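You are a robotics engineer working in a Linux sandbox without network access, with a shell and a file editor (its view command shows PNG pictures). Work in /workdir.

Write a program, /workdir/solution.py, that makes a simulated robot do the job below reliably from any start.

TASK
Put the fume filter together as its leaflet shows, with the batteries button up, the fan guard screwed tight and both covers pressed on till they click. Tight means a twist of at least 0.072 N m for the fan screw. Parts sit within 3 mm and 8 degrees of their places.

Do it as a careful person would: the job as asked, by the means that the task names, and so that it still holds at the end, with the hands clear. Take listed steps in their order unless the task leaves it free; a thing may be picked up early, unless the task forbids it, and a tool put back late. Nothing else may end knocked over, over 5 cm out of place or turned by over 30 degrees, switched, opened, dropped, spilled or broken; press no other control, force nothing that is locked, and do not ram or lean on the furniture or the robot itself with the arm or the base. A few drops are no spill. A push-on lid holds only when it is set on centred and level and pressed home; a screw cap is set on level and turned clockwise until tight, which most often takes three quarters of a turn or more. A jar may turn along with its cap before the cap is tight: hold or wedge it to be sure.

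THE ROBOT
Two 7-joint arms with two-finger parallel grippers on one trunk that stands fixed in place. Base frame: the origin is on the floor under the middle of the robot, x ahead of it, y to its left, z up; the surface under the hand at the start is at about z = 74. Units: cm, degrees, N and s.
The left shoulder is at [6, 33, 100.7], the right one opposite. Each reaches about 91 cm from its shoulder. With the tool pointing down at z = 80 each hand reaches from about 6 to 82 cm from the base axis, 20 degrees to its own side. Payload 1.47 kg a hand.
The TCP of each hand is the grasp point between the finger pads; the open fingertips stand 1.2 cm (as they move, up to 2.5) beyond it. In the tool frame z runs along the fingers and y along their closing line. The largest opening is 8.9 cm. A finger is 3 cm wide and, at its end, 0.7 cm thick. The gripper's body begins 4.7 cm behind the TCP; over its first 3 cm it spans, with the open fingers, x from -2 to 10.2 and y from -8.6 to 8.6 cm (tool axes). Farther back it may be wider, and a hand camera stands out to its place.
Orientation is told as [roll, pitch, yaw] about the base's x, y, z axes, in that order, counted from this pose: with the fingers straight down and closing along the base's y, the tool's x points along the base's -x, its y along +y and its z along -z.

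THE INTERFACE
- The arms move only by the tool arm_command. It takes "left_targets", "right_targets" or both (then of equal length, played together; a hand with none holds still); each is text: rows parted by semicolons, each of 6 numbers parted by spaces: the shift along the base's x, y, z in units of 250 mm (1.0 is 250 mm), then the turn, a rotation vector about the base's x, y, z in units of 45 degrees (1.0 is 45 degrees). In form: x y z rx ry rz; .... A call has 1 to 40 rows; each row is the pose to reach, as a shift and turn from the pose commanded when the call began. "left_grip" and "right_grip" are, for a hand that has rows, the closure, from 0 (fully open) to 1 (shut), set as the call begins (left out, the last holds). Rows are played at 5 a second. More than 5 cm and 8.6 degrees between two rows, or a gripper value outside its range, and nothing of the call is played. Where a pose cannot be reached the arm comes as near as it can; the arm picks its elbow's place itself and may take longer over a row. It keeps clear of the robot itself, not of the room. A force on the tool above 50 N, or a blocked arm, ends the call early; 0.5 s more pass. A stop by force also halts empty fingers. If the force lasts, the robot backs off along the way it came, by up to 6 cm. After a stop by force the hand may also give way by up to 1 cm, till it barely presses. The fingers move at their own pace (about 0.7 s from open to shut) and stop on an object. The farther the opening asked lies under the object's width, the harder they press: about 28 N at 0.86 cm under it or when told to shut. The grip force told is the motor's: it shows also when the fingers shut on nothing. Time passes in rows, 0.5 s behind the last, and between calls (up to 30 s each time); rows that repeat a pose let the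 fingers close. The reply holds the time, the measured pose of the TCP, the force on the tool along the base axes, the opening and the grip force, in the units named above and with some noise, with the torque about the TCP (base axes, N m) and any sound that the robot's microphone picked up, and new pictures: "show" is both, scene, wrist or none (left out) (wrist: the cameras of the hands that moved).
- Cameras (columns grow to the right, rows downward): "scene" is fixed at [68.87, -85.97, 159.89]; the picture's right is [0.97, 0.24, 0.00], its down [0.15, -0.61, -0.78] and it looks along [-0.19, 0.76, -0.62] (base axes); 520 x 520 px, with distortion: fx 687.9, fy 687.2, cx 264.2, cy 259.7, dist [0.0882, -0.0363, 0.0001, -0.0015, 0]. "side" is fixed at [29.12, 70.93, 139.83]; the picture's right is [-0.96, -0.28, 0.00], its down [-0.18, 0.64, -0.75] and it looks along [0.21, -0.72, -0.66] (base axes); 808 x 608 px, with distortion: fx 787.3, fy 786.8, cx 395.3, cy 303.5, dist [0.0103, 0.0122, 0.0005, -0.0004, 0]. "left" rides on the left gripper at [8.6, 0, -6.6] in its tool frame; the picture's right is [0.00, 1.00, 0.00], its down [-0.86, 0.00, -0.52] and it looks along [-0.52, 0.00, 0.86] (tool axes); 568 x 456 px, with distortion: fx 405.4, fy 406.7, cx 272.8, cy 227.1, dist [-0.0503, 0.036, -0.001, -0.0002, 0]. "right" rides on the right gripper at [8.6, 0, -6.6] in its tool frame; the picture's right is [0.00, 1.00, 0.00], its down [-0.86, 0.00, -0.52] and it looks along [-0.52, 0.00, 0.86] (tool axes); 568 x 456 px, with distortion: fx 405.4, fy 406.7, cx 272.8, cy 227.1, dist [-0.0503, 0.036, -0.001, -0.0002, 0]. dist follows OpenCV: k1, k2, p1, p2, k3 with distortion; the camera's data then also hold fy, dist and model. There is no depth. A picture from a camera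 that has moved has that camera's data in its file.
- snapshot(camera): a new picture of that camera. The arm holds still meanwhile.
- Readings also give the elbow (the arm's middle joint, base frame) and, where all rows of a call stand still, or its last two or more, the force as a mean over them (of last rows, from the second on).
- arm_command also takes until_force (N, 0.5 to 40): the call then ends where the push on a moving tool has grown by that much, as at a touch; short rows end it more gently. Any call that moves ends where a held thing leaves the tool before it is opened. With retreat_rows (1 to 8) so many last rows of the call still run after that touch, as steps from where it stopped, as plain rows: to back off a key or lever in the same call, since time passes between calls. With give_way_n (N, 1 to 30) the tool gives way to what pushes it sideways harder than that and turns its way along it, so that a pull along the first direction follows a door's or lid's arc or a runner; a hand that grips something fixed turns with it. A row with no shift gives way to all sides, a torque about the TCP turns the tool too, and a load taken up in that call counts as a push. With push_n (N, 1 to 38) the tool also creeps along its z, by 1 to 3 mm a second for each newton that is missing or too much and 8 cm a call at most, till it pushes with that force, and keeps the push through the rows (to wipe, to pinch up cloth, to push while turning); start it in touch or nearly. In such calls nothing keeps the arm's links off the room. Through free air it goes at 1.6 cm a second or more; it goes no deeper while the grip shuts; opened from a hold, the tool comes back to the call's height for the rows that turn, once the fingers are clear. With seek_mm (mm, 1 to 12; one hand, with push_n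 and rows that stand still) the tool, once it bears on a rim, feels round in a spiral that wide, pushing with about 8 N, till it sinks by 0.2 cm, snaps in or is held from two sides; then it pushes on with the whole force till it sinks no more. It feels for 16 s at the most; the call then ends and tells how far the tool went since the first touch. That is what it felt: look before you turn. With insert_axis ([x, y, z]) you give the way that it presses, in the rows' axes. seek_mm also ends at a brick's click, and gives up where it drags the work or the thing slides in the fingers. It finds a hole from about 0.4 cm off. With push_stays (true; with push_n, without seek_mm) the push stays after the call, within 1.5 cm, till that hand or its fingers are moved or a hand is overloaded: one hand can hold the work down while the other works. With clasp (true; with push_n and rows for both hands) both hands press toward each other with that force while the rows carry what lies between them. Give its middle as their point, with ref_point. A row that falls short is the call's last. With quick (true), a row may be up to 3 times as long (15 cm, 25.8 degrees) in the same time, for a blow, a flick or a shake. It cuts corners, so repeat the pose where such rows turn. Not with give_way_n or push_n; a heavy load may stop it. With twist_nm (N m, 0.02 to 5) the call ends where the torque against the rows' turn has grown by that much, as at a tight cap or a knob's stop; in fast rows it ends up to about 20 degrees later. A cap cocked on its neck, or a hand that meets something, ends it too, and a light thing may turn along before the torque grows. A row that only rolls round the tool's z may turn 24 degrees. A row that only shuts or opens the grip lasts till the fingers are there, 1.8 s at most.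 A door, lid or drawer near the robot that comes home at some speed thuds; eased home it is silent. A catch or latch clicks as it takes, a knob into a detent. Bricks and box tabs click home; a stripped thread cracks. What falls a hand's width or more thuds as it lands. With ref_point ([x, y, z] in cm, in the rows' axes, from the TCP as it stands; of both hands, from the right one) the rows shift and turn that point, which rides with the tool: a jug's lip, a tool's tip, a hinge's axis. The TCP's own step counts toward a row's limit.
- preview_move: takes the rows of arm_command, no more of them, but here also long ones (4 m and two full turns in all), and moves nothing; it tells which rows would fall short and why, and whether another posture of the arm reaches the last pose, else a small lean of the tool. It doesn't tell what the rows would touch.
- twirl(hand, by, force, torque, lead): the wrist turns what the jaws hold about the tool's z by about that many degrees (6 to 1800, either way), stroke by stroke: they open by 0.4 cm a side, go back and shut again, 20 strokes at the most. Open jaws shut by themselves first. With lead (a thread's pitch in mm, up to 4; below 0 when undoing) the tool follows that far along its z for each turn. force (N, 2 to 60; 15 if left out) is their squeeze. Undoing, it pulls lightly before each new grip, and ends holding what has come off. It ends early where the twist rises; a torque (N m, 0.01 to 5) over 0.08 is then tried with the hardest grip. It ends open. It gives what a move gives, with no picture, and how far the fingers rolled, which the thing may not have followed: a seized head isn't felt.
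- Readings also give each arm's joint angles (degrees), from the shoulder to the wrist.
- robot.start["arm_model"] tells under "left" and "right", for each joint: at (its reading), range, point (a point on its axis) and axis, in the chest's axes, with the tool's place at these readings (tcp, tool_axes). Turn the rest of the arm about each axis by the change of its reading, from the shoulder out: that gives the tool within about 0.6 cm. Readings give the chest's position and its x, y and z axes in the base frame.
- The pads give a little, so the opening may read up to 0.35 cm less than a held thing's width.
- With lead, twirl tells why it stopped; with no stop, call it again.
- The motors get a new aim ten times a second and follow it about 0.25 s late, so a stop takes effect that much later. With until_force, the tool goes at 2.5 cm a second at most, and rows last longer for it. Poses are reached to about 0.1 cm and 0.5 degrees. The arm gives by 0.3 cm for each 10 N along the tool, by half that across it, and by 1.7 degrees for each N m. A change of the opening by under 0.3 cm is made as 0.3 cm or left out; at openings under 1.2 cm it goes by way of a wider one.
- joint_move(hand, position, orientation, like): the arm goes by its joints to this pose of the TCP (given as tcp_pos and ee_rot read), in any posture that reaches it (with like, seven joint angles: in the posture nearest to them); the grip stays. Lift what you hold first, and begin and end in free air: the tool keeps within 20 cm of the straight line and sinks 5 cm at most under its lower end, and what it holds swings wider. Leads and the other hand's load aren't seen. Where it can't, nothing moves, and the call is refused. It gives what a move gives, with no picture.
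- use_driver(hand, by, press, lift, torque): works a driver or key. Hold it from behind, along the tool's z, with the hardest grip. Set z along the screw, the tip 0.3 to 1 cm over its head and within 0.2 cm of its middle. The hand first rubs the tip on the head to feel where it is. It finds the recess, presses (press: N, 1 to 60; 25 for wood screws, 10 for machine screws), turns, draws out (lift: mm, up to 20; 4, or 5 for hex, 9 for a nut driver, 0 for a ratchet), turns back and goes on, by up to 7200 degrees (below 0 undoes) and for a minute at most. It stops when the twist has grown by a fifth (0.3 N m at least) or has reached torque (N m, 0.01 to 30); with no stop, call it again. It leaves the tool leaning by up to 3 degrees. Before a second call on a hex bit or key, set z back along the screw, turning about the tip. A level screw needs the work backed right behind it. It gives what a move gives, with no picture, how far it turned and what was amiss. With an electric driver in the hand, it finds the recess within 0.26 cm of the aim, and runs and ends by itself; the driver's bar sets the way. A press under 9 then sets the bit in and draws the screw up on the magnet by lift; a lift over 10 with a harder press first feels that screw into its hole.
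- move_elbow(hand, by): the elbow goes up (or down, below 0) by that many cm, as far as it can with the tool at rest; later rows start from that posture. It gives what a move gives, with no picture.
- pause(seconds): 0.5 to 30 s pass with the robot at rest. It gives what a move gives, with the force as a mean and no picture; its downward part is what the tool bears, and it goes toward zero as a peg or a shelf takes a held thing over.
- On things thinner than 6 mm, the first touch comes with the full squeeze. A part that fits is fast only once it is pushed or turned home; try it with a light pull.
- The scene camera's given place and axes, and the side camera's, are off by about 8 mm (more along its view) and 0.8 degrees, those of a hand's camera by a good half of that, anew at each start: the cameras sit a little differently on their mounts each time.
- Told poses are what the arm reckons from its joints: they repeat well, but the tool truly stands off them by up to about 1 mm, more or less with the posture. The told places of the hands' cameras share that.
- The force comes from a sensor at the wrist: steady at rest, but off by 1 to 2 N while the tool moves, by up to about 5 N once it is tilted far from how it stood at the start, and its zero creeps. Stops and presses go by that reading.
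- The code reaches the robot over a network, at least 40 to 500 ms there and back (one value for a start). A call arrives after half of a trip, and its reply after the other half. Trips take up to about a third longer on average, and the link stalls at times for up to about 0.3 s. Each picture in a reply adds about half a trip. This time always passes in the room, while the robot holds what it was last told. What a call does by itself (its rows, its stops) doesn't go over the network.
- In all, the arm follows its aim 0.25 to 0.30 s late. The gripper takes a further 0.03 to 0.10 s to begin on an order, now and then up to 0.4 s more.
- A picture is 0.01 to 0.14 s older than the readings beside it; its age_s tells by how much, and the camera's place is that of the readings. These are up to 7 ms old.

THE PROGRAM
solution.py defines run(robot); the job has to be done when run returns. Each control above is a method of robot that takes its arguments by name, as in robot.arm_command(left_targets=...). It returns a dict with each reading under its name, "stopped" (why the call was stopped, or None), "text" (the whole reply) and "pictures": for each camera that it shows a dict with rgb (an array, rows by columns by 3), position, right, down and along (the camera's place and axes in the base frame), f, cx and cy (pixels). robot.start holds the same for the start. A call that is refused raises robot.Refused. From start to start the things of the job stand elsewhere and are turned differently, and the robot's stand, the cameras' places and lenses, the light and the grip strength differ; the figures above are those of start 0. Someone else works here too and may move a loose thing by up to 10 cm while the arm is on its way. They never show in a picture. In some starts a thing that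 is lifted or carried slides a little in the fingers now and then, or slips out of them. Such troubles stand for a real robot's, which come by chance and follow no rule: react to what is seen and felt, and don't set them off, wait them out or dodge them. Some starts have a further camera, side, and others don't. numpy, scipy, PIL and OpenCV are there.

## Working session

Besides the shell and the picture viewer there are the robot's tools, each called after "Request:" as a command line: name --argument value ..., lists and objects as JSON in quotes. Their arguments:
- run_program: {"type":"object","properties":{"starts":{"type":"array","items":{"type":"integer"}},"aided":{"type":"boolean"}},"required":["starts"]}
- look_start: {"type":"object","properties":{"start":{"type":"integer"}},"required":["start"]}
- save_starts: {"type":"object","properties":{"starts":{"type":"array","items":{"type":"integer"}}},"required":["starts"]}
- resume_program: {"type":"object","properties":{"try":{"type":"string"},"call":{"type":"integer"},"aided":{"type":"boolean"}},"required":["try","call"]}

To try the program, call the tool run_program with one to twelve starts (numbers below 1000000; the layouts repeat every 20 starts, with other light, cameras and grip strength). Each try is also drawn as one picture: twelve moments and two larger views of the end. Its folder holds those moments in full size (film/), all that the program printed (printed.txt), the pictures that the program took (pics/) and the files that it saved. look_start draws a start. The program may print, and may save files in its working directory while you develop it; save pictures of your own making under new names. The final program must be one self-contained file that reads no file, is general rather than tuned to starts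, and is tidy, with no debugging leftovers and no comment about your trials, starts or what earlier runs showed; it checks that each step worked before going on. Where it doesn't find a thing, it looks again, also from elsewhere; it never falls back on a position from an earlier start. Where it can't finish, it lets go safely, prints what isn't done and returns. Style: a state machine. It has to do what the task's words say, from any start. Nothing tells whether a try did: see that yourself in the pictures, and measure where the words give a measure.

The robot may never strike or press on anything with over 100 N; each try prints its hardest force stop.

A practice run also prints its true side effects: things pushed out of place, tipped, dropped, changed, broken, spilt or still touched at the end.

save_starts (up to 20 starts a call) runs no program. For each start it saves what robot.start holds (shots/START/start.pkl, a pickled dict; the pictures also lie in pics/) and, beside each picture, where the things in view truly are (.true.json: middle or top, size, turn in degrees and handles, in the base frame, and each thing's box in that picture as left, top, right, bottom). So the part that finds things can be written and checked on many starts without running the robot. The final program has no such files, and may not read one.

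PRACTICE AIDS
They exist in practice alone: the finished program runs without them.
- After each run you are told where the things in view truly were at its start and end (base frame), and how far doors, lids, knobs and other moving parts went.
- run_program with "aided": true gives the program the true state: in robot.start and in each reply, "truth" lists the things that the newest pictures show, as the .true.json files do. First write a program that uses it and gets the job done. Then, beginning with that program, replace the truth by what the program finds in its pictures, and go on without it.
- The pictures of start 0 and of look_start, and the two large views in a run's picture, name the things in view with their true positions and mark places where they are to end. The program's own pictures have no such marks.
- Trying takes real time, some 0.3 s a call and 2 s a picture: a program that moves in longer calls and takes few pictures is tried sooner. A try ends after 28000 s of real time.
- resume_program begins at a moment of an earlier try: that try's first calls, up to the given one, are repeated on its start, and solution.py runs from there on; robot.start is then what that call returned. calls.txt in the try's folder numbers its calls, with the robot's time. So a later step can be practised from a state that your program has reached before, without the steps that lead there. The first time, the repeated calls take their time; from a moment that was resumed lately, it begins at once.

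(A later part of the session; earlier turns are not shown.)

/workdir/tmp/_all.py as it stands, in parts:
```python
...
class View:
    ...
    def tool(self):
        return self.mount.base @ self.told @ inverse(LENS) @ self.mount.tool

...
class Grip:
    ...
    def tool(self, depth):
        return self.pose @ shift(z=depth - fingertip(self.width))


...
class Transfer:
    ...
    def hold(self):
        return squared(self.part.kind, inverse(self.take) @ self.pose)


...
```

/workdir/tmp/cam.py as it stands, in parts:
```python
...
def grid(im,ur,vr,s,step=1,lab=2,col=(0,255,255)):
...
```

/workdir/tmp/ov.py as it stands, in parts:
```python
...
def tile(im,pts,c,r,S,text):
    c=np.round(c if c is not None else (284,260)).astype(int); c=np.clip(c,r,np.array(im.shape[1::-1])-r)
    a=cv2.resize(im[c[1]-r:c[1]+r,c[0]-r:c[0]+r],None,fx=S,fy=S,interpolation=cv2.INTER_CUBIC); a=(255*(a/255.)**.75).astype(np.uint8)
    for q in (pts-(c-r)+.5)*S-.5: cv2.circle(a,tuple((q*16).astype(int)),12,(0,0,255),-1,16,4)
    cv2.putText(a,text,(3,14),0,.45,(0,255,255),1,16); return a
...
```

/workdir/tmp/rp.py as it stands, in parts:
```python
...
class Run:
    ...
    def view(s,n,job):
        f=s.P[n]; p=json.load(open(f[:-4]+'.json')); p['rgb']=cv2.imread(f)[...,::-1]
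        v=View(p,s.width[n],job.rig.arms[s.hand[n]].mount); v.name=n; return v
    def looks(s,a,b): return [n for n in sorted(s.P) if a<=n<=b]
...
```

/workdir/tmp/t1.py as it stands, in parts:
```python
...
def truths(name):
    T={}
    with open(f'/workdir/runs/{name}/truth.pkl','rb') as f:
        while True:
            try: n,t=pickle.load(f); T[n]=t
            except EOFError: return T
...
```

```bash
cd /workdir; cat src/c_vision.py
```

```text
# --------------------------------------------------------------------------- pictures and edges

@dataclass
class Mount:
    """How a hand's camera, fingers and base stand off their told poses, and the camera's cast."""
    camera: np.ndarray = field(default_factory=lambda: np.eye(4))
    tool: np.ndarray = field(default_factory=lambda: np.eye(4))
    base: np.ndarray = field(default_factory=lambda: np.eye(4))
    white: np.ndarray = field(default_factory=lambda: np.zeros(2))


def ramp(values, none, full):
    return np.clip((values - none) / (full - none), 0, 1)


class View:
    """One picture of a hand camera, with where it was taken."""

    def __init__(self, picture, width, mount):
        self.width, self.mount, self.shades = width, mount, None
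        self.rgb = picture["rgb"].astype(np.float32)
        self.soft = cv2.GaussianBlur(self.rgb, (0, 0), 1.0)
        self.told = frame(picture["along"], picture["down"], picture["position"])
        self.focal = np.array([picture["f"], picture.get("fy", picture["f"])])
        self.centre = np.array([picture["cx"], picture["cy"]])
        self.dist = np.array(picture.get("dist", np.zeros(5)), float)
        self.size = np.array(self.rgb.shape[1::-1])

    @property
    def pose(self):
        return self.mount.base @ self.told @ self.mount.camera

    @property
    def tool(self):
        return self.mount.base @ self.told @ inverse(LENS) @ self.mount.tool

    @property
    def eye(self):
        return self.pose[:3, 3]

    def project(self, points, camera=None):
        local = place(inverse(self.pose if camera is None else camera), points)
        flat = np.clip(local[..., :2] / np.maximum(local[..., 2:], 0.5), -1.5, 1.5)
        x, y = flat[..., 0], flat[..., 1]
        k1, k2, p1, p2, k3 = self.dist
        r2 = x * x + y * y
        radial = 1 + r2 * (k1 + r2 * (k2 + r2 * k3))
        bent = np.stack([x * radial + 2 * p1 * x * y + p2 * (r2 + 2 * x * x),
                         y * radial + 2 * p2 * x * y + p1 * (r2 + 2 * y * y)], -1)
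        return bent * self.focal + self.centre

    def rays(self, pixels):
        matrix = np.array([[self.focal[0], 0, self.centre[0]],
                           [0, self.focal[1], self.centre[1]], [0, 0, 1]])
        flat = cv2.undistortPoints(np.reshape(pixels, (-1, 1, 2)).astype(float), matrix, self.dist)
        return unit(np.c_[flat[:, 0], np.ones(len(flat))]) @ self.pose[:3, :3].T

    def on_level(self, pixels, height):
        """Where the pixels' rays meet a level plane."""
        rays = self.rays(pixels)
        return self.eye + rays * (height - self.eye[2]) / np.minimum(rays[:, 2:], -0.05)

    def sample(self, pixels, image=None):
        pixels = pixels.astype(np.float32)
        return cv2.remap(self.rgb if image is None else image, pixels[..., 0], pixels[..., 1],
                         cv2.INTER_LINEAR, borderMode=cv2.BORDER_REPLICATE)

    def inside(self, pixels, border=4):
        return ((pixels > border) & (pixels < self.size - 1 - border)).all(-1)

    def fingers(self, margin=0.2):
        width = round(self.width + 0.2, 2)  # their inner faces are known better than the rest
        inner, tip = width / 2, fingertip(width)
        links = Boxes.spanning(*((-1.6, 1.6, side * inner, side * (inner + 2), tip - 6, tip - 3.5)
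                                 for side in (-1, 1)))
        return (finger_boxes(width) + links).grown(margin).at(self.tool)

    def as_from(self, other):
        """This picture as if it were taken from another's place: true for what the hand holds."""
        twin = copy.copy(self)
        twin.told = other.told
        return twin

    def outline(self, boxes):
        """A mask of the pixels that the boxes cover."""
        mask = np.zeros(self.rgb.shape[:2], np.uint8)
        for corners in self.project(boxes.corners()):
            cv2.fillConvexPoly(mask, cv2.convexHull(np.round(corners).astype(np.int32)), 1)
        return mask

    def free(self):
        """A mask of the pixels that the hand's own fingers leave free."""
        return 1 - self.outline(self.fingers())

    @property
    def tint(self):
        """How much greener and how much bluer than red each pixel is."""
        logs = np.log(self.soft + 4)
        return logs[..., 1:] - logs[..., :1]

    def slopes(self):
        """For each of eight directions, how clearly the picture changes along it, from -1 to 1."""
        logs = np.log(self.soft + 20)
        across, down = (cv2.Sobel(logs, -1, dx, 1 - dx, scale=0.125) for dx in (1, 0))
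        steep = np.array([np.sqrt(((x * across + y * down) ** 2).mean(2))
                          for x, y, _ in compass(16)[:8].astype(np.float32)])
        steep *= (steep / (steep.max(0) + 1e-6)) ** 6
        clear = np.array([cv2.GaussianBlur(layer / (layer + 0.02), (0, 0), 1.2) for layer in steep])
        return (clear - 0.6 * clear.mean(0)).astype(np.float16)

    def ground(self):
        """The rays of every fourth pixel, as a picture."""
        columns, rows = np.meshgrid(*(np.arange(1.5, end, 4) for end in self.size))
        return self.rays(np.stack([columns, rows], -1)).reshape(*rows.shape, 3)

    def covered(self, boxes):
        """A coarse mask of the pixels that boxes cover, however far these reach out of the picture."""
        hidden = boxes.hide(self.eye, self.eye + 200 * self.ground.reshape(-1, 3))
        return cv2.resize(hidden.reshape(self.ground.shape[:2]).astype(np.float32), self.size) > 0.5


class Edges:
    """Points on edges: each with the edge's way, the normals of the two faces that meet
    there, and the way to its darker side (zero where either side may be darker).
    Between the facets of a round wall an edge shows only as part of the outline.
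    The core is a part of the body that may hide some of its own edges."""

    def __init__(self, rows=(), core=None):
        self.rows, self.core = np.reshape(rows, (-1, 5, 3)).astype(float), core
        self.points, self.ways, self.first, self.second, self.dark = self.rows.swapaxes(0, 1)

    def __add__(self, other):
        return Edges(np.r_[self.rows, other.rows], self.core or other.core)

    def at(self, pose):
        rows = self.rows @ pose[:3, :3].T
        rows[:, 0] += pose[:3, 3]
        return Edges(rows, self.core and self.core.at(pose))

    def facing(self, eye):
        """Which of the edges the body itself leaves in sight."""
        sight = unit(eye - self.points)
        first, second = (self.first * sight).sum(1), (self.second * sight).sum(1)
        bend = 1 - (self.first * self.second).sum(1)
        shown = np.where((bend > 1e-6) & (bend < 0.2), first * second < 0, np.maximum(first, second) > 0.08)
        shown &= np.abs((self.ways * sight).sum(1)) < 0.97
        if self.core:
            shown[shown] = ~self.core.hide(eye, self.points[shown])
        return shown

    @classmethod
    def line(cls, start, end, first, second, dark=(0, 0, 0), spacing=0.25):
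        way = np.subtract(end, start)
        length = np.linalg.norm(way)
        inset = min(0.15 / length, 0.3)
        steps = np.linspace(inset, 1 - inset, max(2, round(length / spacing)))
        return cls([(start + step * way, way / length, first, second, dark) for step in steps])

    @classmethod
    def ring(cls, middle, radius, dark=0.0, normal=Z, rim=False):
        """A level circle; dark is 1 where its inside is darker, -1 where its outside is."""
        return cls([(middle + radius * out, np.cross(Z, out), normal, out if rim else normal,
                     -dark * out) for out in compass(max(14, round(radius * 25)))])

    @classmethod
    def wall(cls, radius, low, high, dark=0.0, spacing=0.25):
        """A round wall about the z axis, dark as for a ring."""
        outs, edges = compass(36), cls()
        for one, two in zip(outs, np.roll(outs, 1, 0)):
            out = unit(one + two)
            edges += cls.line(radius * out + low * Z, radius * out + high * Z, one, two,
                              -dark * out, spacing)
        return edges

    @classmethod
    def cylinder(cls, radius, low, high, spacing=0.25):
        return (cls.wall(radius, low, high, spacing=spacing) + cls.ring(high * Z, radius, rim=True)
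                + cls.ring(low * Z, radius, normal=-Z, rim=True))

    @classmethod
    def skin(cls, loops, borders):
        """A smooth body through loops of points, which run anticlockwise and from below.
        borders gives the darker side for the loops at which its colour changes."""
        along, upward = np.roll(loops, -1, 1) - loops, np.diff(loops, axis=0)
        faces, none = unit(np.cross(along[:-1] + along[1:], upward)), np.zeros_like(upward)
        middles, along = loops + along / 2, unit(along)
        hoops = np.stack([middles[1:-1], along[1:-1], faces[1:], faces[:-1], none[1:]], 2)
        edges = (cls(np.stack([loops[:-1] + upward / 2, unit(upward), faces, np.roll(faces, 1, 1), none], 2))
                 + cls(hoops[(faces[1:] * faces[:-1]).sum(2) < 0.9995]))
        for k, dark in borders.items():
            edges += cls(np.stack([middles[k], along[k], faces[k], faces[k], dark * upward[k]], 1))
        return edges

    @classmethod
    def rectangle(cls, middle, length, width, dark=0.0, normal=Z):
        """A level rectangle, dark as for a ring."""
        edges = cls()
        for out, along, reach, half in ((X, Y, length / 2, width / 2), (Y, X, width / 2, length / 2)):
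            for side in (-1, 1):
                centre = middle + side * reach * out
                edges += cls.line(centre - half * along, centre + half * along,
                                  normal, normal, -dark * side * out)
        return edges

    @classmethod
    def box(cls, size):
        half, edges = np.diag(size) / 2, cls()
        for axis in range(3):
            for one, two in itertools.product((-1, 1), repeat=2):
                a, b = one * half[axis - 1], two * half[axis - 2]
                edges += cls.line(a + b - half[axis], a + b + half[axis], unit(a), unit(b))
        return edges


def box_skin(size, spacing=0.55):
    """Patches of a box's surface: their middles, and normals as long as their areas."""
    patches = []
    for axis, side in itertools.product(range(3), (-1, 1)):
        counts = [1 if k == axis else max(2, round(size[k] / spacing)) for k in range(3)]
        steps = [[side / 2] if k == axis else (np.arange(n) + 0.5) / n - 0.5 for k, n in enumerate(counts)]
        normal = side * np.eye(3)[axis] * np.prod(size) / size[axis] / np.prod(counts)
        patches += [(np.multiply(step, size), normal) for step in itertools.product(*steps)]
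    return np.array(patches)


def round_skin(radius, low, high, spacing=0.45, ends=True):
    """Patches of a cylinder about the z axis, as box_skin gives them."""
    count, outs = max(2, round((high - low) / spacing)), compass(12)
    patches = [(radius * out + z * Z, out * math.pi * radius * (high - low) / (6 * count))
               for z in low + (np.arange(count) + 0.5) * (high - low) / count for out in outs]
    return np.array(patches + [(0.7 * radius * out + z * Z, side * Z * math.pi * radius ** 2 / 6)
                               for z, side in ((low, -1), (high, 1)) for out in outs[::2] if ends])


@dataclass
class Marks:
    """Edge points of a model and where they were found in one view."""
    view: View
    points: np.ndarray
    pixels: np.ndarray
    normals: np.ndarray
    weights: np.ndarray

    def errors(self, pose, camera=None):
        """How far the model's points lie off the edges found, in pixels."""
        off = self.view.project(place(pose, self.points), camera) - self.pixels
        return (off * self.normals).sum(1)


def edge_strength(slope, darker):
    """The strength of colour slopes; zero where they darken toward the wrong side."""
    return np.sqrt((slope ** 2).mean(-1)) * (slope.sum(-1) * darker[:, None] <= 0)


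def best_slide(view, pixels, normals, darker, slide):
    """The shift of up to slide pixels that lays the whole model best on the picture's edges."""
    steps = np.linspace(-slide, slide, 2 * math.ceil(slide / 1.5) + 1)
    shifts = np.stack(np.meshgrid(steps, steps), -1).reshape(-1, 2)
    some = slice(None, None, 1 + len(pixels) // 160)
    spots, normals = pixels[some, None] + shifts, normals[some, None]
    slope = (view.sample(spots + 1.2 * normals, view.soft)
             - view.sample(spots - 1.2 * normals, view.soft)) / 2.4
    strength = edge_strength(slope, darker[some])
    merit = (strength / (strength + 3)).mean(0) * (1 - 0.04 * (shifts ** 2).sum(1) / slide ** 2)
    return shifts[merit.argmax()]


def find_marks(view, edges, pose, reach, screens, slide=0):
    """Looks across each visible edge of a model, up to reach pixels, for the picture's edge."""
    seen = edges.at(pose)
    pixels = view.project(seen.points)
    keep = seen.facing(view.eye) & view.inside(pixels)
    keep[keep] = ~screens.hide(view.eye, seen.points[keep])
    if not keep.any():
        return Marks(view, np.zeros((0, 3)), np.zeros((0, 2)), np.zeros((0, 2)), np.zeros(0))
    points, pixels = seen.points[keep], pixels[keep]
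    ways = unit(view.project(points + 0.01 * seen.ways[keep]) - pixels)
    normals = ways[:, ::-1] * (1, -1)
    darker = np.sign(((view.project(points + 0.01 * seen.dark[keep]) - pixels) * normals).sum(1))
    if slide:
        pixels = pixels + best_slide(view, pixels, normals, darker, slide)
    steps = np.arange(-reach - 3, reach + 3.01, 0.5)
    across = pixels[:, None] + steps[None, :, None] * normals[:, None]
    profile = sum(view.sample(across + beside * ways[:, None]) for beside in (-2, -0.7, 0.7, 2)) / 4
    strength = edge_strength(2 * ndimage.gaussian_filter1d(profile, 1.6, axis=1, order=1), darker)
    peaks = (strength >= np.roll(strength, 1, 1)) & (strength > np.roll(strength, -1, 1))
    merit = np.sqrt(strength) * np.exp(-0.8 * (steps / reach) ** 2) * peaks * (np.abs(steps) <= reach)
    best, each = np.clip(merit.argmax(1), 1, len(steps) - 2), np.arange(len(points))
    before, top, after = (strength[each, best + k] for k in (-1, 0, 1))
    offset = steps[best] + 0.25 * np.clip((after - before) / (2 * top - before - after + 1e-6), -1, 1)
    weights = np.clip((top - 0.6) / 2.5, 0, 1) * (merit[each, best] > 0)
    return Marks(view, edges.points[keep], pixels + offset[:, None] * normals, normals, weights)


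def robust_solve(errors_of, weights, spreads, scale, prior=None, rounds=3):
    """Gauss-Newton for small steps that make the errors (pixels) least, with outliers
    beyond about scale left out. Each step is drawn to -prior as if known to its spread."""
    spreads = np.asarray(spreads, float)
    prior = np.zeros(len(spreads)) if prior is None else prior
    errors = errors_of(np.zeros(len(spreads)))
    slopes = np.column_stack([(errors_of(1e-3 * way) - errors) / 1e-3 for way in np.eye(len(spreads))])
    step = np.zeros(len(spreads))
    for _ in range(rounds):
        trust = weights / (1 + ((errors + slopes @ step) / scale) ** 2) ** 2
        step = np.linalg.solve(slopes.T * trust @ slopes + np.diag(spreads ** -2.0),
                               -slopes.T * trust @ errors - prior / spreads ** 2)
    return step


FAR = ((5, 25), (4, 8), (3, 0), (3, 0), (2, 0), (2, 0))  # rounds of a fit: reach and slide
WIDE = ((10, 12), (8, 0), (6, 0), (5, 0), (4, 0), (3, 0))
NEAR = ((4, 7), (4, 0), (3, 0), (2, 0), (2, 0))


@dataclass
class Fit:
    pose: np.ndarray
    marks: list

    @property
    def count(self):
        return sum(len(marks.points) for marks in self.marks)

    def support(self, tolerance):
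        """How many of the model's points have an edge within so many pixels."""
        return sum(marks.weights @ (np.abs(marks.errors(self.pose)) < tolerance) for marks in self.marks)

    @property
    def share(self):
        """The share of the model's visible edges that the pictures bear out."""
        return self.support(0.9) / max(self.count, 12)


def fit_pose(views, edges, guess, spreads, rounds, screens=Boxes(), pivot=None):
    """Moves a model from a guess till its edges lie on the pictures'. The guess is good to its
    spreads along and about the axes of pivot: by default the base's axes at the model's middle."""
    pivot = shift(*guess[:3, 3]) if pivot is None else pivot
    local, step = inverse(pivot) @ guess, np.zeros(6)
    for reach, slide in rounds:
        marks = [find_marks(view, edges, pivot @ nudge(step) @ local, reach, screens + view.fingers(), slide)
                 for view in views]
        step = step + robust_solve(
            lambda more: np.concatenate([m.errors(pivot @ nudge(step + more) @ local) for m in marks]),
            np.concatenate([m.weights for m in marks]), spreads, 30 if slide else reach / 2.5, step)
    return Fit(pivot @ nudge(step) @ local, marks)


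def refit(views, edges, guess, spreads, screens):
    """The best fit near a guess or farther along the bench, where the views bear that out better."""
    best = fit_pose(views, edges, guess, spreads, NEAR, screens)
    fits = [fit_pose(views, edges, best.pose @ shift(along), spreads, NEAR[1:], screens)
            for along in (-0.3, 0.3, -0.6, 0.6)]
    fits.append(fit_pose(views, edges, guess, np.multiply(spreads, (5, 5, 1, 1, 1, 4)), FAR, screens))
    return max([best] + fits, key=lambda fit: fit.share - 0.04 * min(2.0, distance(fit.pose, guess)))
```

```bash
cd /workdir; cat tmp/rp.py; echo ------; cat tmp/h_e.py; echo -----; cat tmp/dev.py; echo -----; cat tmp/build.py; echo ----; cat tmp/ov.py; cat tmp/t1.py; cat lg tmp/lg 2>/dev/null; ls runs
```

```text
"""replay helpers: states and views of a run"""
import sys,re; sys.path.insert(0,'/workdir/tmp')
from lib import *
import _all, ov
class Run:
    def __init__(s,name):
        s.name=name; s.P=ov.pics(name); s.lines=open(f'/workdir/runs/{name}/log.txt').read().splitlines()
        s.width={}; w={'r':OPEN,'l':OPEN}; s.hand={}
        for l in s.lines:
            m=re.match(r'  #(\d+) t=\S+ (\w) .* w=([\d.]+)',l)
            if m: w[m.group(2)]=float(m.group(3))
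            m=re.match(r'  #(\d+) look (\w+)',l)
            if m: s.width[int(m.group(1))]=w[m.group(2)[0]]; s.hand[int(m.group(1))]=m.group(2)
        s.states=[]
        with open(f'/workdir/runs/{name}/states.pkl','rb') as f:
            while True:
                try: s.states.append(pickle.load(f))
                except EOFError: break
    def job(s,call,state=None):
        n,st,blob=[x for x in s.states if x[0]<=call and state in (None,x[1])][-1]
        return Loader(io.BytesIO(blob)).load()
    def view(s,n,job):
        f=s.P[n]; p=json.load(open(f[:-4]+'.json')); p['rgb']=cv2.imread(f)[...,::-1]
        v=View(p,s.width[n],job.rig.arms[s.hand[n]].mount); v.name=n; return v
    def looks(s,a,b): return [n for n in sorted(s.P) if a<=n<=b]
    def spans(s,state):
        return [(x[0],y[0]) for x,y in zip(s.states,s.states[1:]) if x[1]==state]
    def noted(s,prefix):
        out=[];n=0
        for l in s.lines:
            m=re.match(r'  #(\d+)',l)
            if m: n=int(m.group(1))
            if l.startswith(prefix): out.append((n,l))
        return out
def tile(v,edges,pose,r=100,S=2,text='',screens=Boxes(),c=None):
    m=find_marks(v,edges,pose,2,screens+v.fingers())
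    return ov.tile(bgr(v),v.project(place(pose,m.points)),v.project(pose[:3,3]) if c is None else c,r,S,f'{v.name} {text}')
------
from t1 import *
NAME={'battery':'green battery','yellow filter':'yellow dust filter','carbon cartridge':'carbon cartridge','fan':'filter fan','fan guard':'fan guard','blue cover':'blue cartridge cover','green cover':'green battery cover','screw':'fan screw'}
for name in sys.argv[1:]:
    r=Run(name); T=truths(name); last=None
    for n,label,pts,c,width,pose in [x for x in ov.items(name) if x[1]=='hold']:
        job=r.job(n-1)
        if job.rig.part is None or job.rig.part.kind in (SCREW,DRIVER): continue
        v=r.view(n,job); kind=job.rig.part.kind
        tr=[t for t in T[n] if t['name']==NAME[kind.name]]; hs=[t for t in T[n] if 'housing' in t['name']]
        if not tr: continue
        t=min(tr,key=lambda t:np.linalg.norm(np.array(t['centre'])-pose[:3,3]))
        c=place(inverse(v.tool),np.array(t['centre'])+(0,0,job.world.housing[2,3]-78.5)); h=inverse(v.tool)@pose
        moved=np.abs(c-job.rig.hold[:3,3])[[0,2]].max()>0.2
        if moved or last==n or np.abs(c-h[:3,3])[[0,2]].max()>0.2:
            print(name[4:],n,kind.name[:7],'gauge' if last==n else 'sight','was',job.rig.hold[[0,2],3].round(2),'fit',h[[0,2],3].round(2),'true',c[[0,2]].round(2),'tilt',t.get('tilt'),round(angle_between(pose[:3,2]*np.sign(pose[2,2]),Z)))
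        last=n
-----


import pickle, os, time, io
np.set_printoptions(precision=2, suppress=True, linewidth=200)
LOG = None
T0 = time.time()
CALLS = [0]
def note(*words):
    global LOG
    if LOG is None: LOG = open('log.txt', 'a')
    print(*words, file=LOG, flush=True)
def six(pose):
    return np.r_[pose[:3, 3], rotation_vector(pose)].round(2)
class Spy:
    def __init__(self, robot): self.robot, self.start, self.Refused = robot, robot.start, robot.Refused
    def __getattr__(self, control):
        def call(**arguments):
            try: r = getattr(self.robot, control)(**arguments)
            except self.Refused as e:
                CALLS[0] += 1; note(f'  #{CALLS[0]} REFUSED {control}', str(e)[:200]); raise
            CALLS[0] += 1
            if control == 'snapshot':
                if r.get('truth'):
                    with open('truth.pkl', 'ab') as f: pickle.dump((CALLS[0], r['truth']), f)
                note(f'  #{CALLS[0]} look {arguments["camera"]}'); return r
            hand = arguments.get('hand') or ('left' if 'left_targets' in arguments else 'right')
            opts = {k.replace(hand + '_', ''): (round(float(v), 3) if isinstance(v, float) else v) for k, v in arguments.items() if not k.endswith('targets') and k not in ('position', 'orientation', 'like', 'hand')}
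            rows = arguments.get(hand + '_targets', '').count(';') + 1
            extra = {k: v for k, v in r.items() if not k.startswith(('left_', 'right_', 'chest', 'stopped', 'right ', 'left ')) and k not in ('time', 'text', 'pictures', 'truth') and v}
            g = lambda n: r[hand + '_' + n]
            note(f"  #{CALLS[0]} t={r['time']:.1f} {hand[0]} {control[:9]} n={rows} {opts} p={g('tcp_pos')} r={g('ee_rot')} f={g('force')} w={g('grip_width')} j={np.round(g('joint angles')).astype(int).tolist()}", (r['stopped'] or '').split(';')[0][10:], extra or '')
            return r
        return call
_look = Arm.look
def look(self):
    view = _look(self); view.name = CALLS[0]; return view
Arm.look = look
SHOWN = []
def show(view, edges, pose, label):
    m = find_marks(view, edges, pose, 2, view.fingers())
    with open('shown.pkl', 'ab') as f:
        pickle.dump((view.name, label, view.project(place(pose, m.points)).astype(np.float32), view.project(pose[:3, 3]), view.width, pose), f)
class Saver(pickle.Pickler):
    def persistent_id(self, o):
        if isinstance(o, Spy): return 'robot'
        if isinstance(o, Kind): return 'K' + o.name
        if any(o is r for r in RACK_STEPS): return 'R%d' % RACK_STEPS.index(o)
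        if isinstance(o, State): return 'S' + o.name
        if isinstance(o, type) and o.__name__ in globals() and o.__module__ == Job.__module__: return 'C' + o.__name__
class Loader(pickle.Unpickler):
    robot = None
    def persistent_load(self, p):
        if p == 'robot': return self.robot
        return {'R': lambda n: RACK_STEPS[int(n)], 'K': lambda n: [k for k in KINDS if k.name == n][0], 'S': lambda n: State[n], 'C': lambda n: globals()[n]}[p[0]](p[1:])
def checkpoint(job):
    note(f'== {job.state.name} @{CALLS[0]} {job.step.kind.name if job.step else ""} setbacks={job.setbacks} cpu={time.process_time():.0f} wall={time.time()-T0:.0f}')
    for arm in job.rig.arms.values(): arm.reading = {k: v for k, v in arm.reading.items() if k not in ('pictures', 'truth')}
    with open('states.pkl', 'ab') as f:
        b = io.BytesIO(); Saver(b).dump(job); pickle.dump((CALLS[0], job.state.name, b.getvalue()), f)
def load_job(folder, call, robot=None, name=None):
    with open(f'/workdir/runs/{folder}/states.pkl', 'rb') as f:
        while True:
            n, state, blob = pickle.load(f)
            if n == call and name in (None, state): break
    loader = Loader(io.BytesIO(blob)); loader.robot = robot
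    return loader.load()
RESUME = None
def run(robot):
    robot = Spy(robot)
    if RESUME:
        job = load_job(*RESUME[:2], robot); CALLS[0] = RESUME[1]
        job.rig.arm.reading = robot.start
    else:
        job = Job(robot)
    try: job.run()
    except Exception:
        import traceback; note(traceback.format_exc()); raise
    note('END', f'cpu={time.process_time():.0f}')
MOST_SETBACKS = 5
Job.redone, Job.survey_due, World.obstacles, World.in_doubt, Rig.slid, Step.presses = 0, 3, Boxes(), False, False, 0
Job.detour = None
def tell(robot, arm, label):
    text = arm.reading['text'].split('chest axes')[1][60:]
    r = robot.snapshot(camera=arm.hand)
    out = [f"{t['name'][-5:]} {t['centre']} y{t['yaw']:.0f} t{t.get('tilt')}" for t in r.get('truth') or () if any(k in t['name'] for k in ('screw', 'housing')) and 'driver' not in t['name']]
    note(label, repr(text[:300]), '|', '; '.join(out))
def upgrade(job):
    for old, new in zip(job.steps, leaflet_steps()): old.slack, old.entry, old.seat, old.fall, old.holder = new.slack, new.entry, new.seat, new.fall, new.holder
    return job
_load_job = load_job
def load_job(*a, **k): return upgrade(_load_job(*a, **k))
-----
"""build.py final | dev [run call] [extra.py]"""
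import glob,sys
src=''.join(open(f).read() for f in ['/workdir/src/head.py']+sorted(glob.glob('/workdir/src/[a-z]_*.py')))
args=sys.argv[2:]
if sys.argv[1]=='final':
    src=''.join(l for l in src.splitlines(True) if '#DEV' not in l)
else:
    src+=open('/workdir/tmp/dev.py').read()
    for f in [a for a in args if a.endswith('.py')]: src+=open(f).read()
    args=[a for a in args if not a.endswith('.py')]
    if args: src+=f'RESUME = ({args[0]!r}, {args[1]})\n'
open('/workdir/solution.py','w').write(src.rstrip()+'\n')
compile(src,'solution.py','exec'); print(len(src.splitlines()),'lines')
----
"""ov.py run calls(a-b or a,b) [labels] [radius] [scale]: overlay crops"""
import sys,pickle,glob,cv2,numpy as np
def items(run):
    with open(f'/workdir/runs/{run}/shown.pkl','rb') as f:
        while True:
            try: yield pickle.load(f)
            except EOFError: return
def pics(run):
    import re,os
    looks=[int(m.group(1)) for l in open(f'/workdir/runs/{run}/log.txt') for m in [re.match(r'  #(\d+) look',l)] if m]
    files=sorted((f for f in glob.glob(f'/workdir/runs/{run}/pics/*.png') if not os.path.basename(f).startswith('000_')),key=lambda f:int(os.path.basename(f).split('_')[0]))
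    return dict(zip(looks,files[-len(looks):]))
def tile(im,pts,c,r,S,text):
    c=np.round(c if c is not None else (284,260)).astype(int); c=np.clip(c,r,np.array(im.shape[1::-1])-r)
    a=cv2.resize(im[c[1]-r:c[1]+r,c[0]-r:c[0]+r],None,fx=S,fy=S,interpolation=cv2.INTER_CUBIC); a=(255*(a/255.)**.75).astype(np.uint8)
    for q in (pts-(c-r)+.5)*S-.5: cv2.circle(a,tuple((q*16).astype(int)),12,(0,0,255),-1,16,4)
    cv2.putText(a,text,(3,14),0,.45,(0,255,255),1,16); return a
def grid(T,out='/workdir/tmp/m.png',W=1300):
    n=max(1,min(len(T),W//T[0].shape[1])); T=T+[np.zeros_like(T[0])]*(-len(T)%n)
    cv2.imwrite(out,np.vstack([np.hstack(T[i:i+n]) for i in range(0,len(T),n)]))
if __name__=='__main__':
    T=[]; r=int(sys.argv[1]); S=float(sys.argv[2])
    for spec in sys.argv[3:]:
        run,calls,*lab=spec.split(':'); P=pics(run)
        want=set()
        for c in calls.split(','): a,*b=map(int,c.split('-')); want|=set(range(a,(b or [a])[0]+1))
        seen=set()
        for n,label,pts,c,*_ in items(run):
            if n in want and (not lab or label in lab[0].split(',')): T.append(tile(cv2.imread(P[n]),pts,c,r,S,f'{run[9:]} {n} {label}')); seen.add(n)
        if not lab or 'raw' in lab[0]: T+=[tile(cv2.imread(P[n]),np.zeros((0,2)),None,r,S,f'{run[9:]} {n}') for n in sorted(want) if n in P and n not in seen]
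    grid(T)
from rp import *
def truths(name):
    T={}
    with open(f'/workdir/runs/{name}/truth.pkl','rb') as f:
        while True:
            try: n,t=pickle.load(f); T[n]=t
            except EOFError: return T
if __name__=='__main__':
    T=truths(sys.argv[1])
    for n in map(int,sys.argv[2].split(',')):
        for t in T[n]:
            if any(k in t['name'] for k in sys.argv[3].split(',')): print(n,t['name'],{k:v for k,v in t.items() if k in('centre','yaw','tilt','axis')})
#!/usr/bin/env python3
"""lg RUN a b [j] : compact calls and notes between calls a and b"""
import sys,re
run,a,b=sys.argv[1],int(sys.argv[2]),int(sys.argv[3]); n=0
for l in open(f'/workdir/runs/{run}/log.txt'):
    m=re.match(r'  #(\d+)',l)
    if m: n=int(m.group(1))
    if not a<=n<=b: continue
    if m and 'n' in sys.argv[4:]: continue
    l=re.sub(r"\{'stops so far[^}]*\}",'',l.rstrip())
    if 'j' not in sys.argv[4:]: l=re.sub(r' j=\[[^]]*\]','',l)
    for x,y in (('the force on the tool changed by as much as was asked','TOUCH'),('arm_comma ',''),("'until_force'",'uf'),(' (left hand)',''),(' (right hand)',''),(', ',' '),('np.float64',''),('array','')): l=l.replace(x,y)
    print(re.sub(r' t=\S+| \{\}','',re.sub(r' +',' ',l))[:190])
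003_start16
004_start4
005_start4
006_start8
007_start11
008_start14
008_start18
008_start5
009_start4
009_start9
010_start4
011_start4
012_start4
013_start4
014_start4
015_start4
016_start4
017_start4
018_start4
019_start4
020_start0
020_start1
020_start2
020_start3
020_start4
020_start5
020_start6
020_start7
020_start8
020_start9
021_start12
021_start13
021_start14
021_start15
021_start16
021_start17
021_start18
021_start19
022_start0
022_start13
022_start4
022_start9
023_start20
023_start24
023_start33
024_start21
024_start25
024_start34
024_start36
024_start42
024_start53
025_start36
026_start36
027_start36
028_start25
029_start25
030_start25
031_start22
031_start23
031_start26
031_start27
032_start28
032_start29
032_start30
032_start31
032_start32
032_start35
032_start37
032_start38
033_start30
034_start30
035_start29
035_start32
035_start37
035_start38
036_start29
037_start29
038_start29
039_start29
040_start29
041_start29
042_start32
043_start32
044_start32
```

```bash
cd /workdir/tmp; ./lg 044_start32 610 760 n | head -70; cat ../src/g_planning.py
```

```text
sought [ 0.02 0.24 -0.01 -0.51 -0.04 -0.26] ped in row 1: it sank and bears again or is held from two sides; the commanded pose is now the measured one
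== PLAN @612 green cover setbacks=0 cpu=52 wall=1168
plan green cover left FIT tilt 0 w 5.4 7.2 cost 1.34 [-22.12 4.47 -2.41 0.03 0.04 119.86] [ -7.4 0. 1.2 -0. 0. 180. ]
== TAKE @612 green cover setbacks=0 cpu=52 wall=1168
sight [ 0.25 -0.03 -0. 0. -0. -0.39] 0.78
sight [ 0.02 0.04 -0.01 0. -0. -0.39] 0.62
at take [ 0.03 -0.01 -0. 0.02 0.11 0.14]
== FIT @620 green cover setbacks=0 cpu=52 wall=1177
slid? 0.69 0.92
hold green cover [-0.31 0. 1.81] [-0.22 -1.27 0.24] [-0.27 0. 0.18] 0.92 140 SLID
housing [ 0.14 0.07 -0. -0. -0. -0.33] 0.79 193
gauge 0.23 [-0.26 -0.01 0.24 -0.06 -1.53 0.11] 0.62
TROUBLE the part has slid too far in the fingers
== RECOVER @629 green cover setbacks=1 cpu=54 wall=1201
== SET_DOWN @630 green cover setbacks=1 cpu=54 wall=1203
slid? 0.45 0.55
hold green cover [-0.61 -0. 2.03] [ 0.03 -0.06 0.01] [ 0. -0. -0.] 0.45 144
lowered [-0.05 -0.02 -0.36 -0.12 -0.16 -0.17]
inspect green cover (([ 0.63 -15.02 -2.42 -0.06 -0.02 -179.61]) (0.8))
== PLAN @649 green cover setbacks=1.5 cpu=57 wall=1241
plan green cover right FIT tilt 0 w 5.4 7.2 cost 1.31 [ 0.63 -15.02 -2.42 -0.01 0.04 0.39] [-7.4 0. 1.2 0. 0. 0. ]
== TAKE @649 green cover setbacks=1.5 cpu=57 wall=1241
sight [-0. -0.03 -0. 0. 0. 0.08] 0.78
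sight [ 0.01 0. -0. 0. 0. -0.02] 0.65
at take [0.02 0.02 0.06 0.1 0.09 0.24]
== FIT @659 green cover setbacks=1.5 cpu=57 wall=1257
slid? 0.36 0.63
hold green cover [-0.07 -0. 1.53] [-0.02 5.38 0. ] [-0.05 -0. -0.03] 0.63 132 SLID
housing [ 0.52 -0.03 0. -0. -0. -0.11] 0.7 93
gauge 0.4 [-0.58 0. 0.4 -0.02 0.09 0.02] 0.35
aimed [ 0.01 -0.01 2.09 -0.19 -0.13 0.03]
lowered [ 0.01 -0.01 0.19 -0.09 -0.03 0.02]
== PRESS @678 green cover setbacks=1.5 cpu=59 wall=1306
== PLAN @686 setbacks=0 cpu=59 wall=1328
== FINISH @686 setbacks=0 cpu=59 wall=1328
END cpu=59
# --------------------------------------------------------------------------- planning

TRAVEL_HEIGHT = 6.7  # over the board: clear of any part that stands on it
CARRYING_STEP = 3.0  # from one row to the next


class Space:
    """The room that one hand has among the things."""

    def __init__(self, world, hand, without=None):
        self.world, self.hand = world, hand
        self.things = world.things(without) + world.obstacles
        if not any(part.kind is DRIVER for part in world.parts):
            self.things += DRIVER.boxes.at(world.housing @ STAND)
        self.solids = self.things + (BENCH_BOXES + UNSEEN_BOXES).at(world.housing) + TRUNK
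        self.bulky = self.things + OTHER_SHOULDER[hand].grown(3)

    def room(self, tool, width, load=Boxes(), enough=1.0):
        """The gap that hand, load and arm keep beyond their margins; -inf out of reach."""
        reached = posture(self.hand, tool)
        if reached is None:
            return -math.inf
        width = round(width, 1)
        room = (finger_boxes(width) + load).at(tool).gap(self.things, enough)
        if room > 0:
            room = min(room, hand_boxes(width).at(tool).gap(self.solids, enough + 0.4) - 0.4)
        if room > 0:
            room = min(room, arm_boxes(reached[1], tool).gap(self.bulky, enough + 1) - 1)
        return room

    def room_along(self, poses, width, load=Boxes()):
        room = 1.0
        for pose in poses:
            room = min(room, self.room(pose, width, load))
            if room <= 0:
                break
        return room

    def arc(self, start, end, count):
        """So many poses on the tool's way from start to end when the joints turn evenly."""
        first, last = (posture(self.hand, pose)[0] for pose in (start, end))
        return [forward(self.hand, first + share * (last - first))[0] for share in np.arange(1, count + 1) / count]

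    def between(self, start, end):
        """Poses on the straight way from start to end, turning as the joints would;
        None where the arm cannot follow them."""
        if any(posture(self.hand, pose) is None for pose in (start, end)):
            return None
        count = math.ceil(max(distance(start, end) / CARRYING_STEP, 1e-6))
        while True:
            poses = [placed_at(turned, shifted[:3, 3]) for turned, shifted
                     in zip(self.arc(start, end, count)[:-1], straight(start, end, count))] + [end]
            swing = max(swivel(a, b) for a, b in zip([start] + poses, poses))
            if swing < 8:
                break
            count = math.ceil(count * swing / 7.5)
        postures = [posture(self.hand, pose) for pose in [start] + poses]
        if any(reached is None for reached in postures):
            return None
        return poses if np.abs(np.diff([angles for angles, _ in postures], axis=0)).max() < 30 else None

    def swings(self, start, leg, width):
        """As few poses of a leg as will do when the joints swing from each to the next."""
        arc, half = self.arc(start, leg[-1], len(leg)), len(leg) // 2
        if not half or (min(pose[2, 3] for pose in arc) > min(start[2, 3], leg[-1][2, 3]) - 0.8
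                        and max(map(distance, arc, leg)) < 14
                        and self.room_along(arc, width) > 0.7 * self.room_along(leg, width)):
            return leg[-1:]
        return self.swings(start, leg[:half], width) + self.swings(leg[half - 1], leg[half:], width)

    def route(self, start, end, width, load=Boxes()):
        """Legs of poses that lead from start to end over the things, or None."""
        if posture(self.hand, end) is None:
            return None
        wanted = 0.7 * max(0.01, min(self.room(pose, width, load) for pose in (start, end)))
        shoulder = np.array([6.0, 33 * SIDE[self.hand], 0.0])
        low = [(finger_boxes(round(width, 1)) + load).at(pose).corners()[..., 2].min()
               for pose in (start, end)]
        for rise, back in sorted(itertools.product((0, 3, 6, 10, 15), (0, 4, 9, 16)), key=sum):
            level = self.world.level(BOARD_TOP + TRAVEL_HEIGHT + rise)
            stops = [raised(pose, max(0.0, level - under)) for pose, under in zip((start, end), low)]
            stops = [shift(*back * unit((shoulder - pose[:3, 3]) * (1, 0.5, 0))) @ pose for pose in stops]
            legs = [self.between(a, b) for a, b in zip([start] + stops, stops + [end])
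                    if not np.allclose(a, b, atol=1e-3)]
            if None not in legs and all(self.room_along(leg, width, load) >= wanted for leg in legs):
                return legs
        return None


def straight(start, end, count):
    """So many poses on the shortest way from start to end, the last at end."""
    spin, way = rotation_vector(end @ inverse(start)), end[:3, 3] - start[:3, 3]
    return [placed_at(nudge(np.r_[0, 0, 0, spin * share]) @ start, start[:3, 3] + way * share)
            for share in np.arange(1, count + 1) / count]


def squared(kind, hold):
    """How a part at this pose in the tool ends up once the pads have centred and aligned it."""
    own = np.abs(hold[1, :3]).argmax()
    across = kind.is_round and abs(hold[1, 2]) < 0.75
    old = hold[:3, 2 if kind.is_round else own]
    new = old * (1, 0, 1) if across else Y * np.sign(old[1])
    point = place(hold, HEAD * Z * (kind is SCREW and across))
    return shift(*point * (1, 0, 1)) @ turn(np.cross(old, new) + 1e-12, angle_between(old, new)) @ shift(*-point) @ hold


@dataclass
class Transfer:
    """How one hand takes a part and puts it somewhere."""
    hand: str
    part: Part
    grip: Grip
    pose: np.ndarray  # the part's pose, or a turn of it that looks the same
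    take: np.ndarray  # the tool's pose when the fingers shut
    opening: float
    cost: float
    goal: np.ndarray = None  # where the part is to be let go, in the housing's frame

    @property
    def hold(self):
        return squared(self.part.kind, inverse(self.take) @ self.pose)


class Planner:
    """Finds grips and places for one part."""

    def __init__(self, world, part, tools):
        self.world, self.part, self.kind, self.tools = world, part, part.kind, tools
        self.spaces = {hand: Space(world, hand, part) for hand in HANDS}

    def deepest(self, pose, grip, floor=None):
        """How deep the fingers may go on the part at a pose before they meet the floor under it."""
        tool, width = pose @ grip.tool(0), round(grip.width, 1)
        if tool[2, 2] > -0.3:
            return -math.inf
        tips = (finger_boxes(width) + finger_boxes(min(OPEN, width + 1))).at(tool).corners()[::2].reshape(-1, 3)
        gap = (tips[:, 2] - (floor or self.world.floor(tips, self.part))).min()
        return min(grip.most, (gap - (0.0 if self.kind is SCREW else 0.17)) / -tool[2, 2])

    def hover(self, take, opening):
        """The tool's pose from which the part is looked at first."""
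        hover = take @ shift(z=-6.5)
        lowest = finger_boxes(round(opening, 1)).at(hover).corners()[..., 2].min()
        return raised(hover, max(0.0, self.world.level(BOARD_TOP + TRAVEL_HEIGHT) - lowest))

    def room_to_take(self, hand, take, width, opening):
        space = self.spaces[hand]
        return min(space.room_along([take] + straight(take, self.hover(take, opening), 3), opening),
                   space.room_along([take, raised(take, 3.0)], width))

    def effort(self, hand, pose):
        """A cost for poses far from where the hand is, near the end of its reach, or tried in vain."""
        angles = posture(hand, pose)[0]
        tight = np.clip(1 - np.minimum(angles - JOINT_RANGE[:, 0], JOINT_RANGE[:, 1] - angles) / 15, 0, 1)
        now = self.tools[hand]
        vain = sum(0.3 + (distance(pose, tried.take) < 1.5 and swivel(pose, tried.take) < 20)
                   for tried in self.world.mishaps if tried.hand == hand)
        return 0.6 * tight.sum() + min(distance(pose, now), 10) / 60 + min(swivel(pose, now), 90) / 300 + vain

    def taking(self, hand, pose, grip, most):
        """The best way to take the part at a pose with a grip, at most so deep; None if there is none."""
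        ways = []
        if self.kind.is_round and abs(pose[2, 2]) < 0.99:
            pose = frame(pose[:3, 2], np.cross(Z, pose[:3, 2]), pose[:3, 3])
        for variant in (pose @ spin for spin in self.kind.turns):
            roll = abs(variant[2] @ grip.pose[:, 1])
            if roll > (0.3 if self.kind.is_round else 0.45):
                continue
            depth = min(most, self.deepest(variant, grip))
            if depth < grip.least:
                continue
            take = variant @ grip.tool(depth)
            span = 2 * np.abs(place(inverse(take) @ variant, self.kind.hull)[:, 1]).max()
            for spare in (1.8, 0.9):
                opening = min(OPEN, max(grip.width, span) + spare)
                room = self.room_to_take(hand, take, grip.width, opening)
                if room > 0.2:
                    cost = grip.cost + 2.8 - room - spare + most - depth + 3 * roll + self.effort(hand, take)
                    ways.append(Transfer(hand, self.part, grip, variant, take, opening, cost))
                if room > 0.2 or room == -math.inf:
                    break
        return cheapest(ways)

    def putting(self, transfer, goals):
        """The transfer with the best of the goals, or None where the hand has no room at any."""
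        space, hold, width, ways = self.spaces[transfer.hand], transfer.hold, transfer.grip.width, []
        for goal in goals:
            put = goal @ inverse(hold)
            above = straight(put, raised(put, 3.5 + self.kind.size[2]), 3)
            room = min(space.room(put, width), space.room_along([put] + above, min(OPEN, width + 0.7)))
            if room > 0.08:
                ways.append(replace(transfer, goal=inverse(self.world.housing) @ goal,
                                    cost=transfer.cost + 1 - room + self.effort(transfer.hand, put) / 2))
        return cheapest(ways)

    def transfers(self, pose, goals, grips, floor):
        """Transfers from a pose to one of the goals, over a floor: the best for each grip and hand."""
        for grip in sorted(grips, key=lambda grip: grip.cost):
            most = self.deepest(goals[0], grip, self.world.level(floor))
            for hand in HANDS if most >= grip.least else ():
                transfer = self.taking(hand, pose, grip, most)
                transfer = transfer and self.putting(transfer, goals)
                if transfer:
                    yield transfer

    def fitting(self, step, pose=None):
        """The best transfer straight to a step's seat, or None."""
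        goal = self.world.housing @ raised(step.seat, step.fall)
        goals = [goal @ spin for spin in self.kind.turns if spin[2, 2] > 0]
        return cheapest(self.transfers(self.part.pose if pose is None else pose, goals,
                                       [grip for grip in self.kind.grips if grip.fits], step.floor))

    def pointing(self, hand, point, hold):
        """The tool's pose that has the driver's tip at a point: upright if the arm reaches that,
        else leaning a little; None if it does not reach there."""
        inward = np.cross(point - (6, 33 * SIDE[hand], 0), Z)
        for lean in range(9):
            attitude = turn(inward, lean) @ facing(hand, 90)
            pose = placed_at(attitude, point - attitude[:3, :3] @ place(hold, DRIVER_TIP * Z))
            if self.spaces[hand].room_along([pose, raised(pose, 2.5)], DRIVER.size[1]) > 0:
                return pose
        return None

    def driving(self, screws):
        """The best way to take the driver from behind, by a hand that reaches these screws; or None."""
        ways, points = [], [place(screw, (over - SCREW_TIP) * Z) for screw in screws for over in (0.7, 2.1)]
        for hand, grip in itertools.product(HANDS, (grip for grip in DRIVER.grips if grip.tilt < 1)):
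            transfer = self.part.pose[2, 2] > 0.98 and self.taking(hand, self.part.pose, grip, grip.most)
            poses = [self.pointing(hand, point, transfer.hold) for point in points] if transfer else [None]
            if all(pose is not None for pose in poses):
                lean = max(angle_between(pose[:3, 2], -Z) for pose in poses)
                back = frame(Z, (inverse(self.world.housing) @ transfer.pose)[:3, 1], STAND[:3, 3])
                ways.append(replace(transfer, cost=transfer.cost + lean, goal=back))
        return cheapest(ways)

    def spots(self, rest):
        """Free places on the board for the part in a rest, the roomiest near the housing first."""
        things, found, spots = self.spaces["right"].things, [], []
        probe = Boxes.rod(0.5, 0.2, 3.0)
        reach = np.linalg.norm(place(rest, self.kind.hull)[:, :2], axis=1).max()
        for x, y in itertools.product(range(-27, 28, 3), range(-18, 8, 3)):
            spot = self.world.housing @ shift(x, y, BOARD_TOP)
            room = probe.at(spot).gap(things, 9.0) - reach
            if room > 0.6:
                found.append((math.hypot(x, y + 12) / 6 - min(room, 4.5), spot))
        for _, spot in sorted(found, key=lambda entry: entry[0]):
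            if all(distance(spot, other) > 5 for other in spots):
                spots.append(spot)
        return spots[:8]

    def prospect(self, step, pose, handy):
        """What the next transfer would cost from a pose: to the seat from a handy rest, else upright."""
        if handy:
            transfer = self.fitting(step, pose)
        else:
            transfer = cheapest(self.taking(hand, pose, grip, grip.most) for hand in HANDS
                                for grip in self.kind.grips if abs(grip.tilt - 45) < 1)
        return transfer.cost if transfer else math.inf

    def placings(self, step):
        """Groups of poses in which the part would be good to be had: one group for each spot and rest."""
        for rest in (rest for rest in self.kind.rests if rest[2, 2] > -0.5):
            for spot in self.spots(rest):
                poses = [spot @ turn(Z, yaw) @ self.kind.resting(rest) for yaw in range(0, 360, 30)]
                period = 12 if rest[2, 2] < 0.99 else 1 if self.kind.is_round else 6
                costs = [self.prospect(step, pose, rest is self.kind.rests[0]) for pose in poses[:period]]
                good = [pose for pose, cost in zip(poses, itertools.cycle(costs)) if cost < min(costs) + 0.5]
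                if good:
                    yield good

    def staging(self, step):
        """A transfer to a free place from which the part is better to be had, or None."""
        grips = [grip for grip in self.kind.grips
                 if any(self.taking(hand, self.part.pose, grip, grip.most) for hand in HANDS)]
        for goals in self.placings(step) if grips else ():
            transfer = cheapest(itertools.islice(self.transfers(self.part.pose, goals, grips, BOARD_TOP), 6))
            if transfer:
                return transfer
        return None


def cheapest(transfers):
    return min(filter(None, transfers), key=lambda transfer: transfer.cost, default=None)
```

```bash
cd /workdir/tmp; OMP_NUM_THREADS=1 timeout 500 python3 h_e.py 044_start32 035_start29 035_start32 035_start37 035_start38
```

```text
start32 597 blue co gauge was [0.06 1.54] fit [-0.1   1.48] true [-0.03  1.5 ] tilt 1 1
start32 624 green c sight was [-0.03  1.63] fit [-0.31  1.81] true [-0.08  1.57] tilt 0 1
start32 624 green c gauge was [-0.03  1.63] fit [-0.62  2.04] true [-0.08  1.57] tilt 0 3
start32 634 green c sight was [-0.62  2.04] fit [-0.61  2.03] true [0.01 1.56] tilt 3 0
start32 663 green c gauge was [-0.02  1.56] fit [-0.65  1.93] true [-0.09  1.56] tilt 0 5
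start29 164 battery sight was [0.03 3.79] fit [-0.51  3.82] true [-0.29  3.69] tilt 1 0
start29 164 battery gauge was [0.03 3.79] fit [-0.47  3.77] true [-0.29  3.69] tilt 1 1
start29 185 battery sight was [0.03 3.79] fit [-0.58  3.67] true [-0.37  3.43] tilt 1 0
start29 185 battery gauge was [0.03 3.79] fit [-0.52  3.6 ] true [-0.37  3.43] tilt 1 0
start29 214 yellow  sight was [-0.05  3.51] fit [-0.21  3.36] true [-0.25  3.37] tilt 0 1
start29 214 yellow  gauge was [-0.05  3.51] fit [-0.36  3.52] true [-0.25  3.37] tilt 0 0
start29 243 carbon  sight was [0.48 3.54] fit [0.04 3.61] true [0.16 3.48] tilt 0 0
start29 243 carbon  gauge was [0.48 3.54] fit [0.03 3.62] true [0.16 3.48] tilt 0 0
start29 274 carbon  sight was [0.44 3.55] fit [0.32 3.54] true [0.23 3.58] tilt 0 0
start29 298 fan sight was [-0.03  2.19] fit [-0.45  2.12] true [-0.41  2.05] tilt 0 1
start29 298 fan gauge was [-0.03  2.19] fit [-0.51  2.19] true [-0.41  2.05] tilt 0 1
start29 319 fan sight was [-0.03  2.19] fit [-0.49  2.15] true [-0.4   2.04] tilt 2 0
start29 319 fan gauge was [-0.03  2.19] fit [-0.55  2.21] true [-0.4   2.04] tilt 2 0
start29 340 fan sight was [-0.03  2.19] fit [-0.42  2.07] true [-0.36  2.07] tilt 2 1
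start29 340 fan gauge was [-0.03  2.19] fit [-0.53  2.18] true [-0.36  2.07] tilt 2 1
start32 240 fan sight was [0.01 2.24] fit [-0.14  2.26] true [-0.21  2.27] tilt 0 0
start37 133 battery sight was [0.02 3.68] fit [-0.25  3.91] true [-0.06  3.63] tilt 1 1
start37 133 battery gauge was [0.02 3.68] fit [-0.02  3.68] true [-0.06  3.63] tilt 1 0
start37 164 yellow  gauge was [-0.06  3.58] fit [-0.42  3.59] true [-0.24  3.48] tilt 0 1
start37 194 carbon  sight was [0.39 3.63] fit [-0.07  3.67] true [-0.01  3.44] tilt 0 1
start37 194 carbon  gauge was [0.39 3.63] fit [-0.02  3.6 ] true [-0.01  3.44] tilt 0 0
start37 223 carbon  sight was [0.42 3.61] fit [0.32 3.54] true [0.22 3.44] tilt 0 2
start37 223 carbon  gauge was [0.42 3.61] fit [0.27 3.62] true [0.22 3.44] tilt 0 2
start37 309 fan gua gauge was [-0.09  1.95] fit [-0.33  1.92] true [-0.2   1.77] tilt 0 1
start37 717 blue co sight was [0.05 1.57] fit [-0.28  1.7 ] true [-0.18  1.63] tilt 1 2
start37 717 blue co gauge was [0.05 1.57] fit [-0.38  1.8 ] true [-0.18  1.63] tilt 1 1
start38 581 blue co gauge was [0.03 1.58] fit [-0.12  1.59] true [-0.16  1.58] tilt 0 1
start38 625 green c gauge was [0.31 1.68] fit [0.3  1.61] true [0.18 1.64] tilt 1 0
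start38 645 green c gauge was [0.31 1.68] fit [0.35 1.54] true [0.21 1.62] tilt 0 0
```

```bash
cd /workdir/tmp; cat > g_a.py <<'E'
from t1 import *
T_=[]
for name,calls in (('044_start32',(624,663,592)),('035_start38',(625,645))):
    r=Run(name); T=truths(name)
    for n in calls:
        if n not in r.P: n=r.looks(n-6,n+6)[-1]
        job=r.job(n-1); v=r.view(n,job); kind=job.rig.part.kind
        print(name,n,kind.name,job.rig.hold[:3,3])
        T_.append(tile(v,kind.edges,v.tool@job.rig.hold,r=130,S=2.4,text='as gripped'))
ov.grid(T_[:4])
E
OMP_NUM_THREADS=1 timeout 200 python3 g_a.py
```

```text
044_start32 624 green cover [-0.034  0.     1.626]
044_start32 663 green cover [-0.02  0.    1.56]
044_start32 597 blue cover [0.059 0.    1.537]
035_start38 625 green cover [0.309 0.    1.684]
035_start38 645 green cover [0.309 0.    1.684]
```

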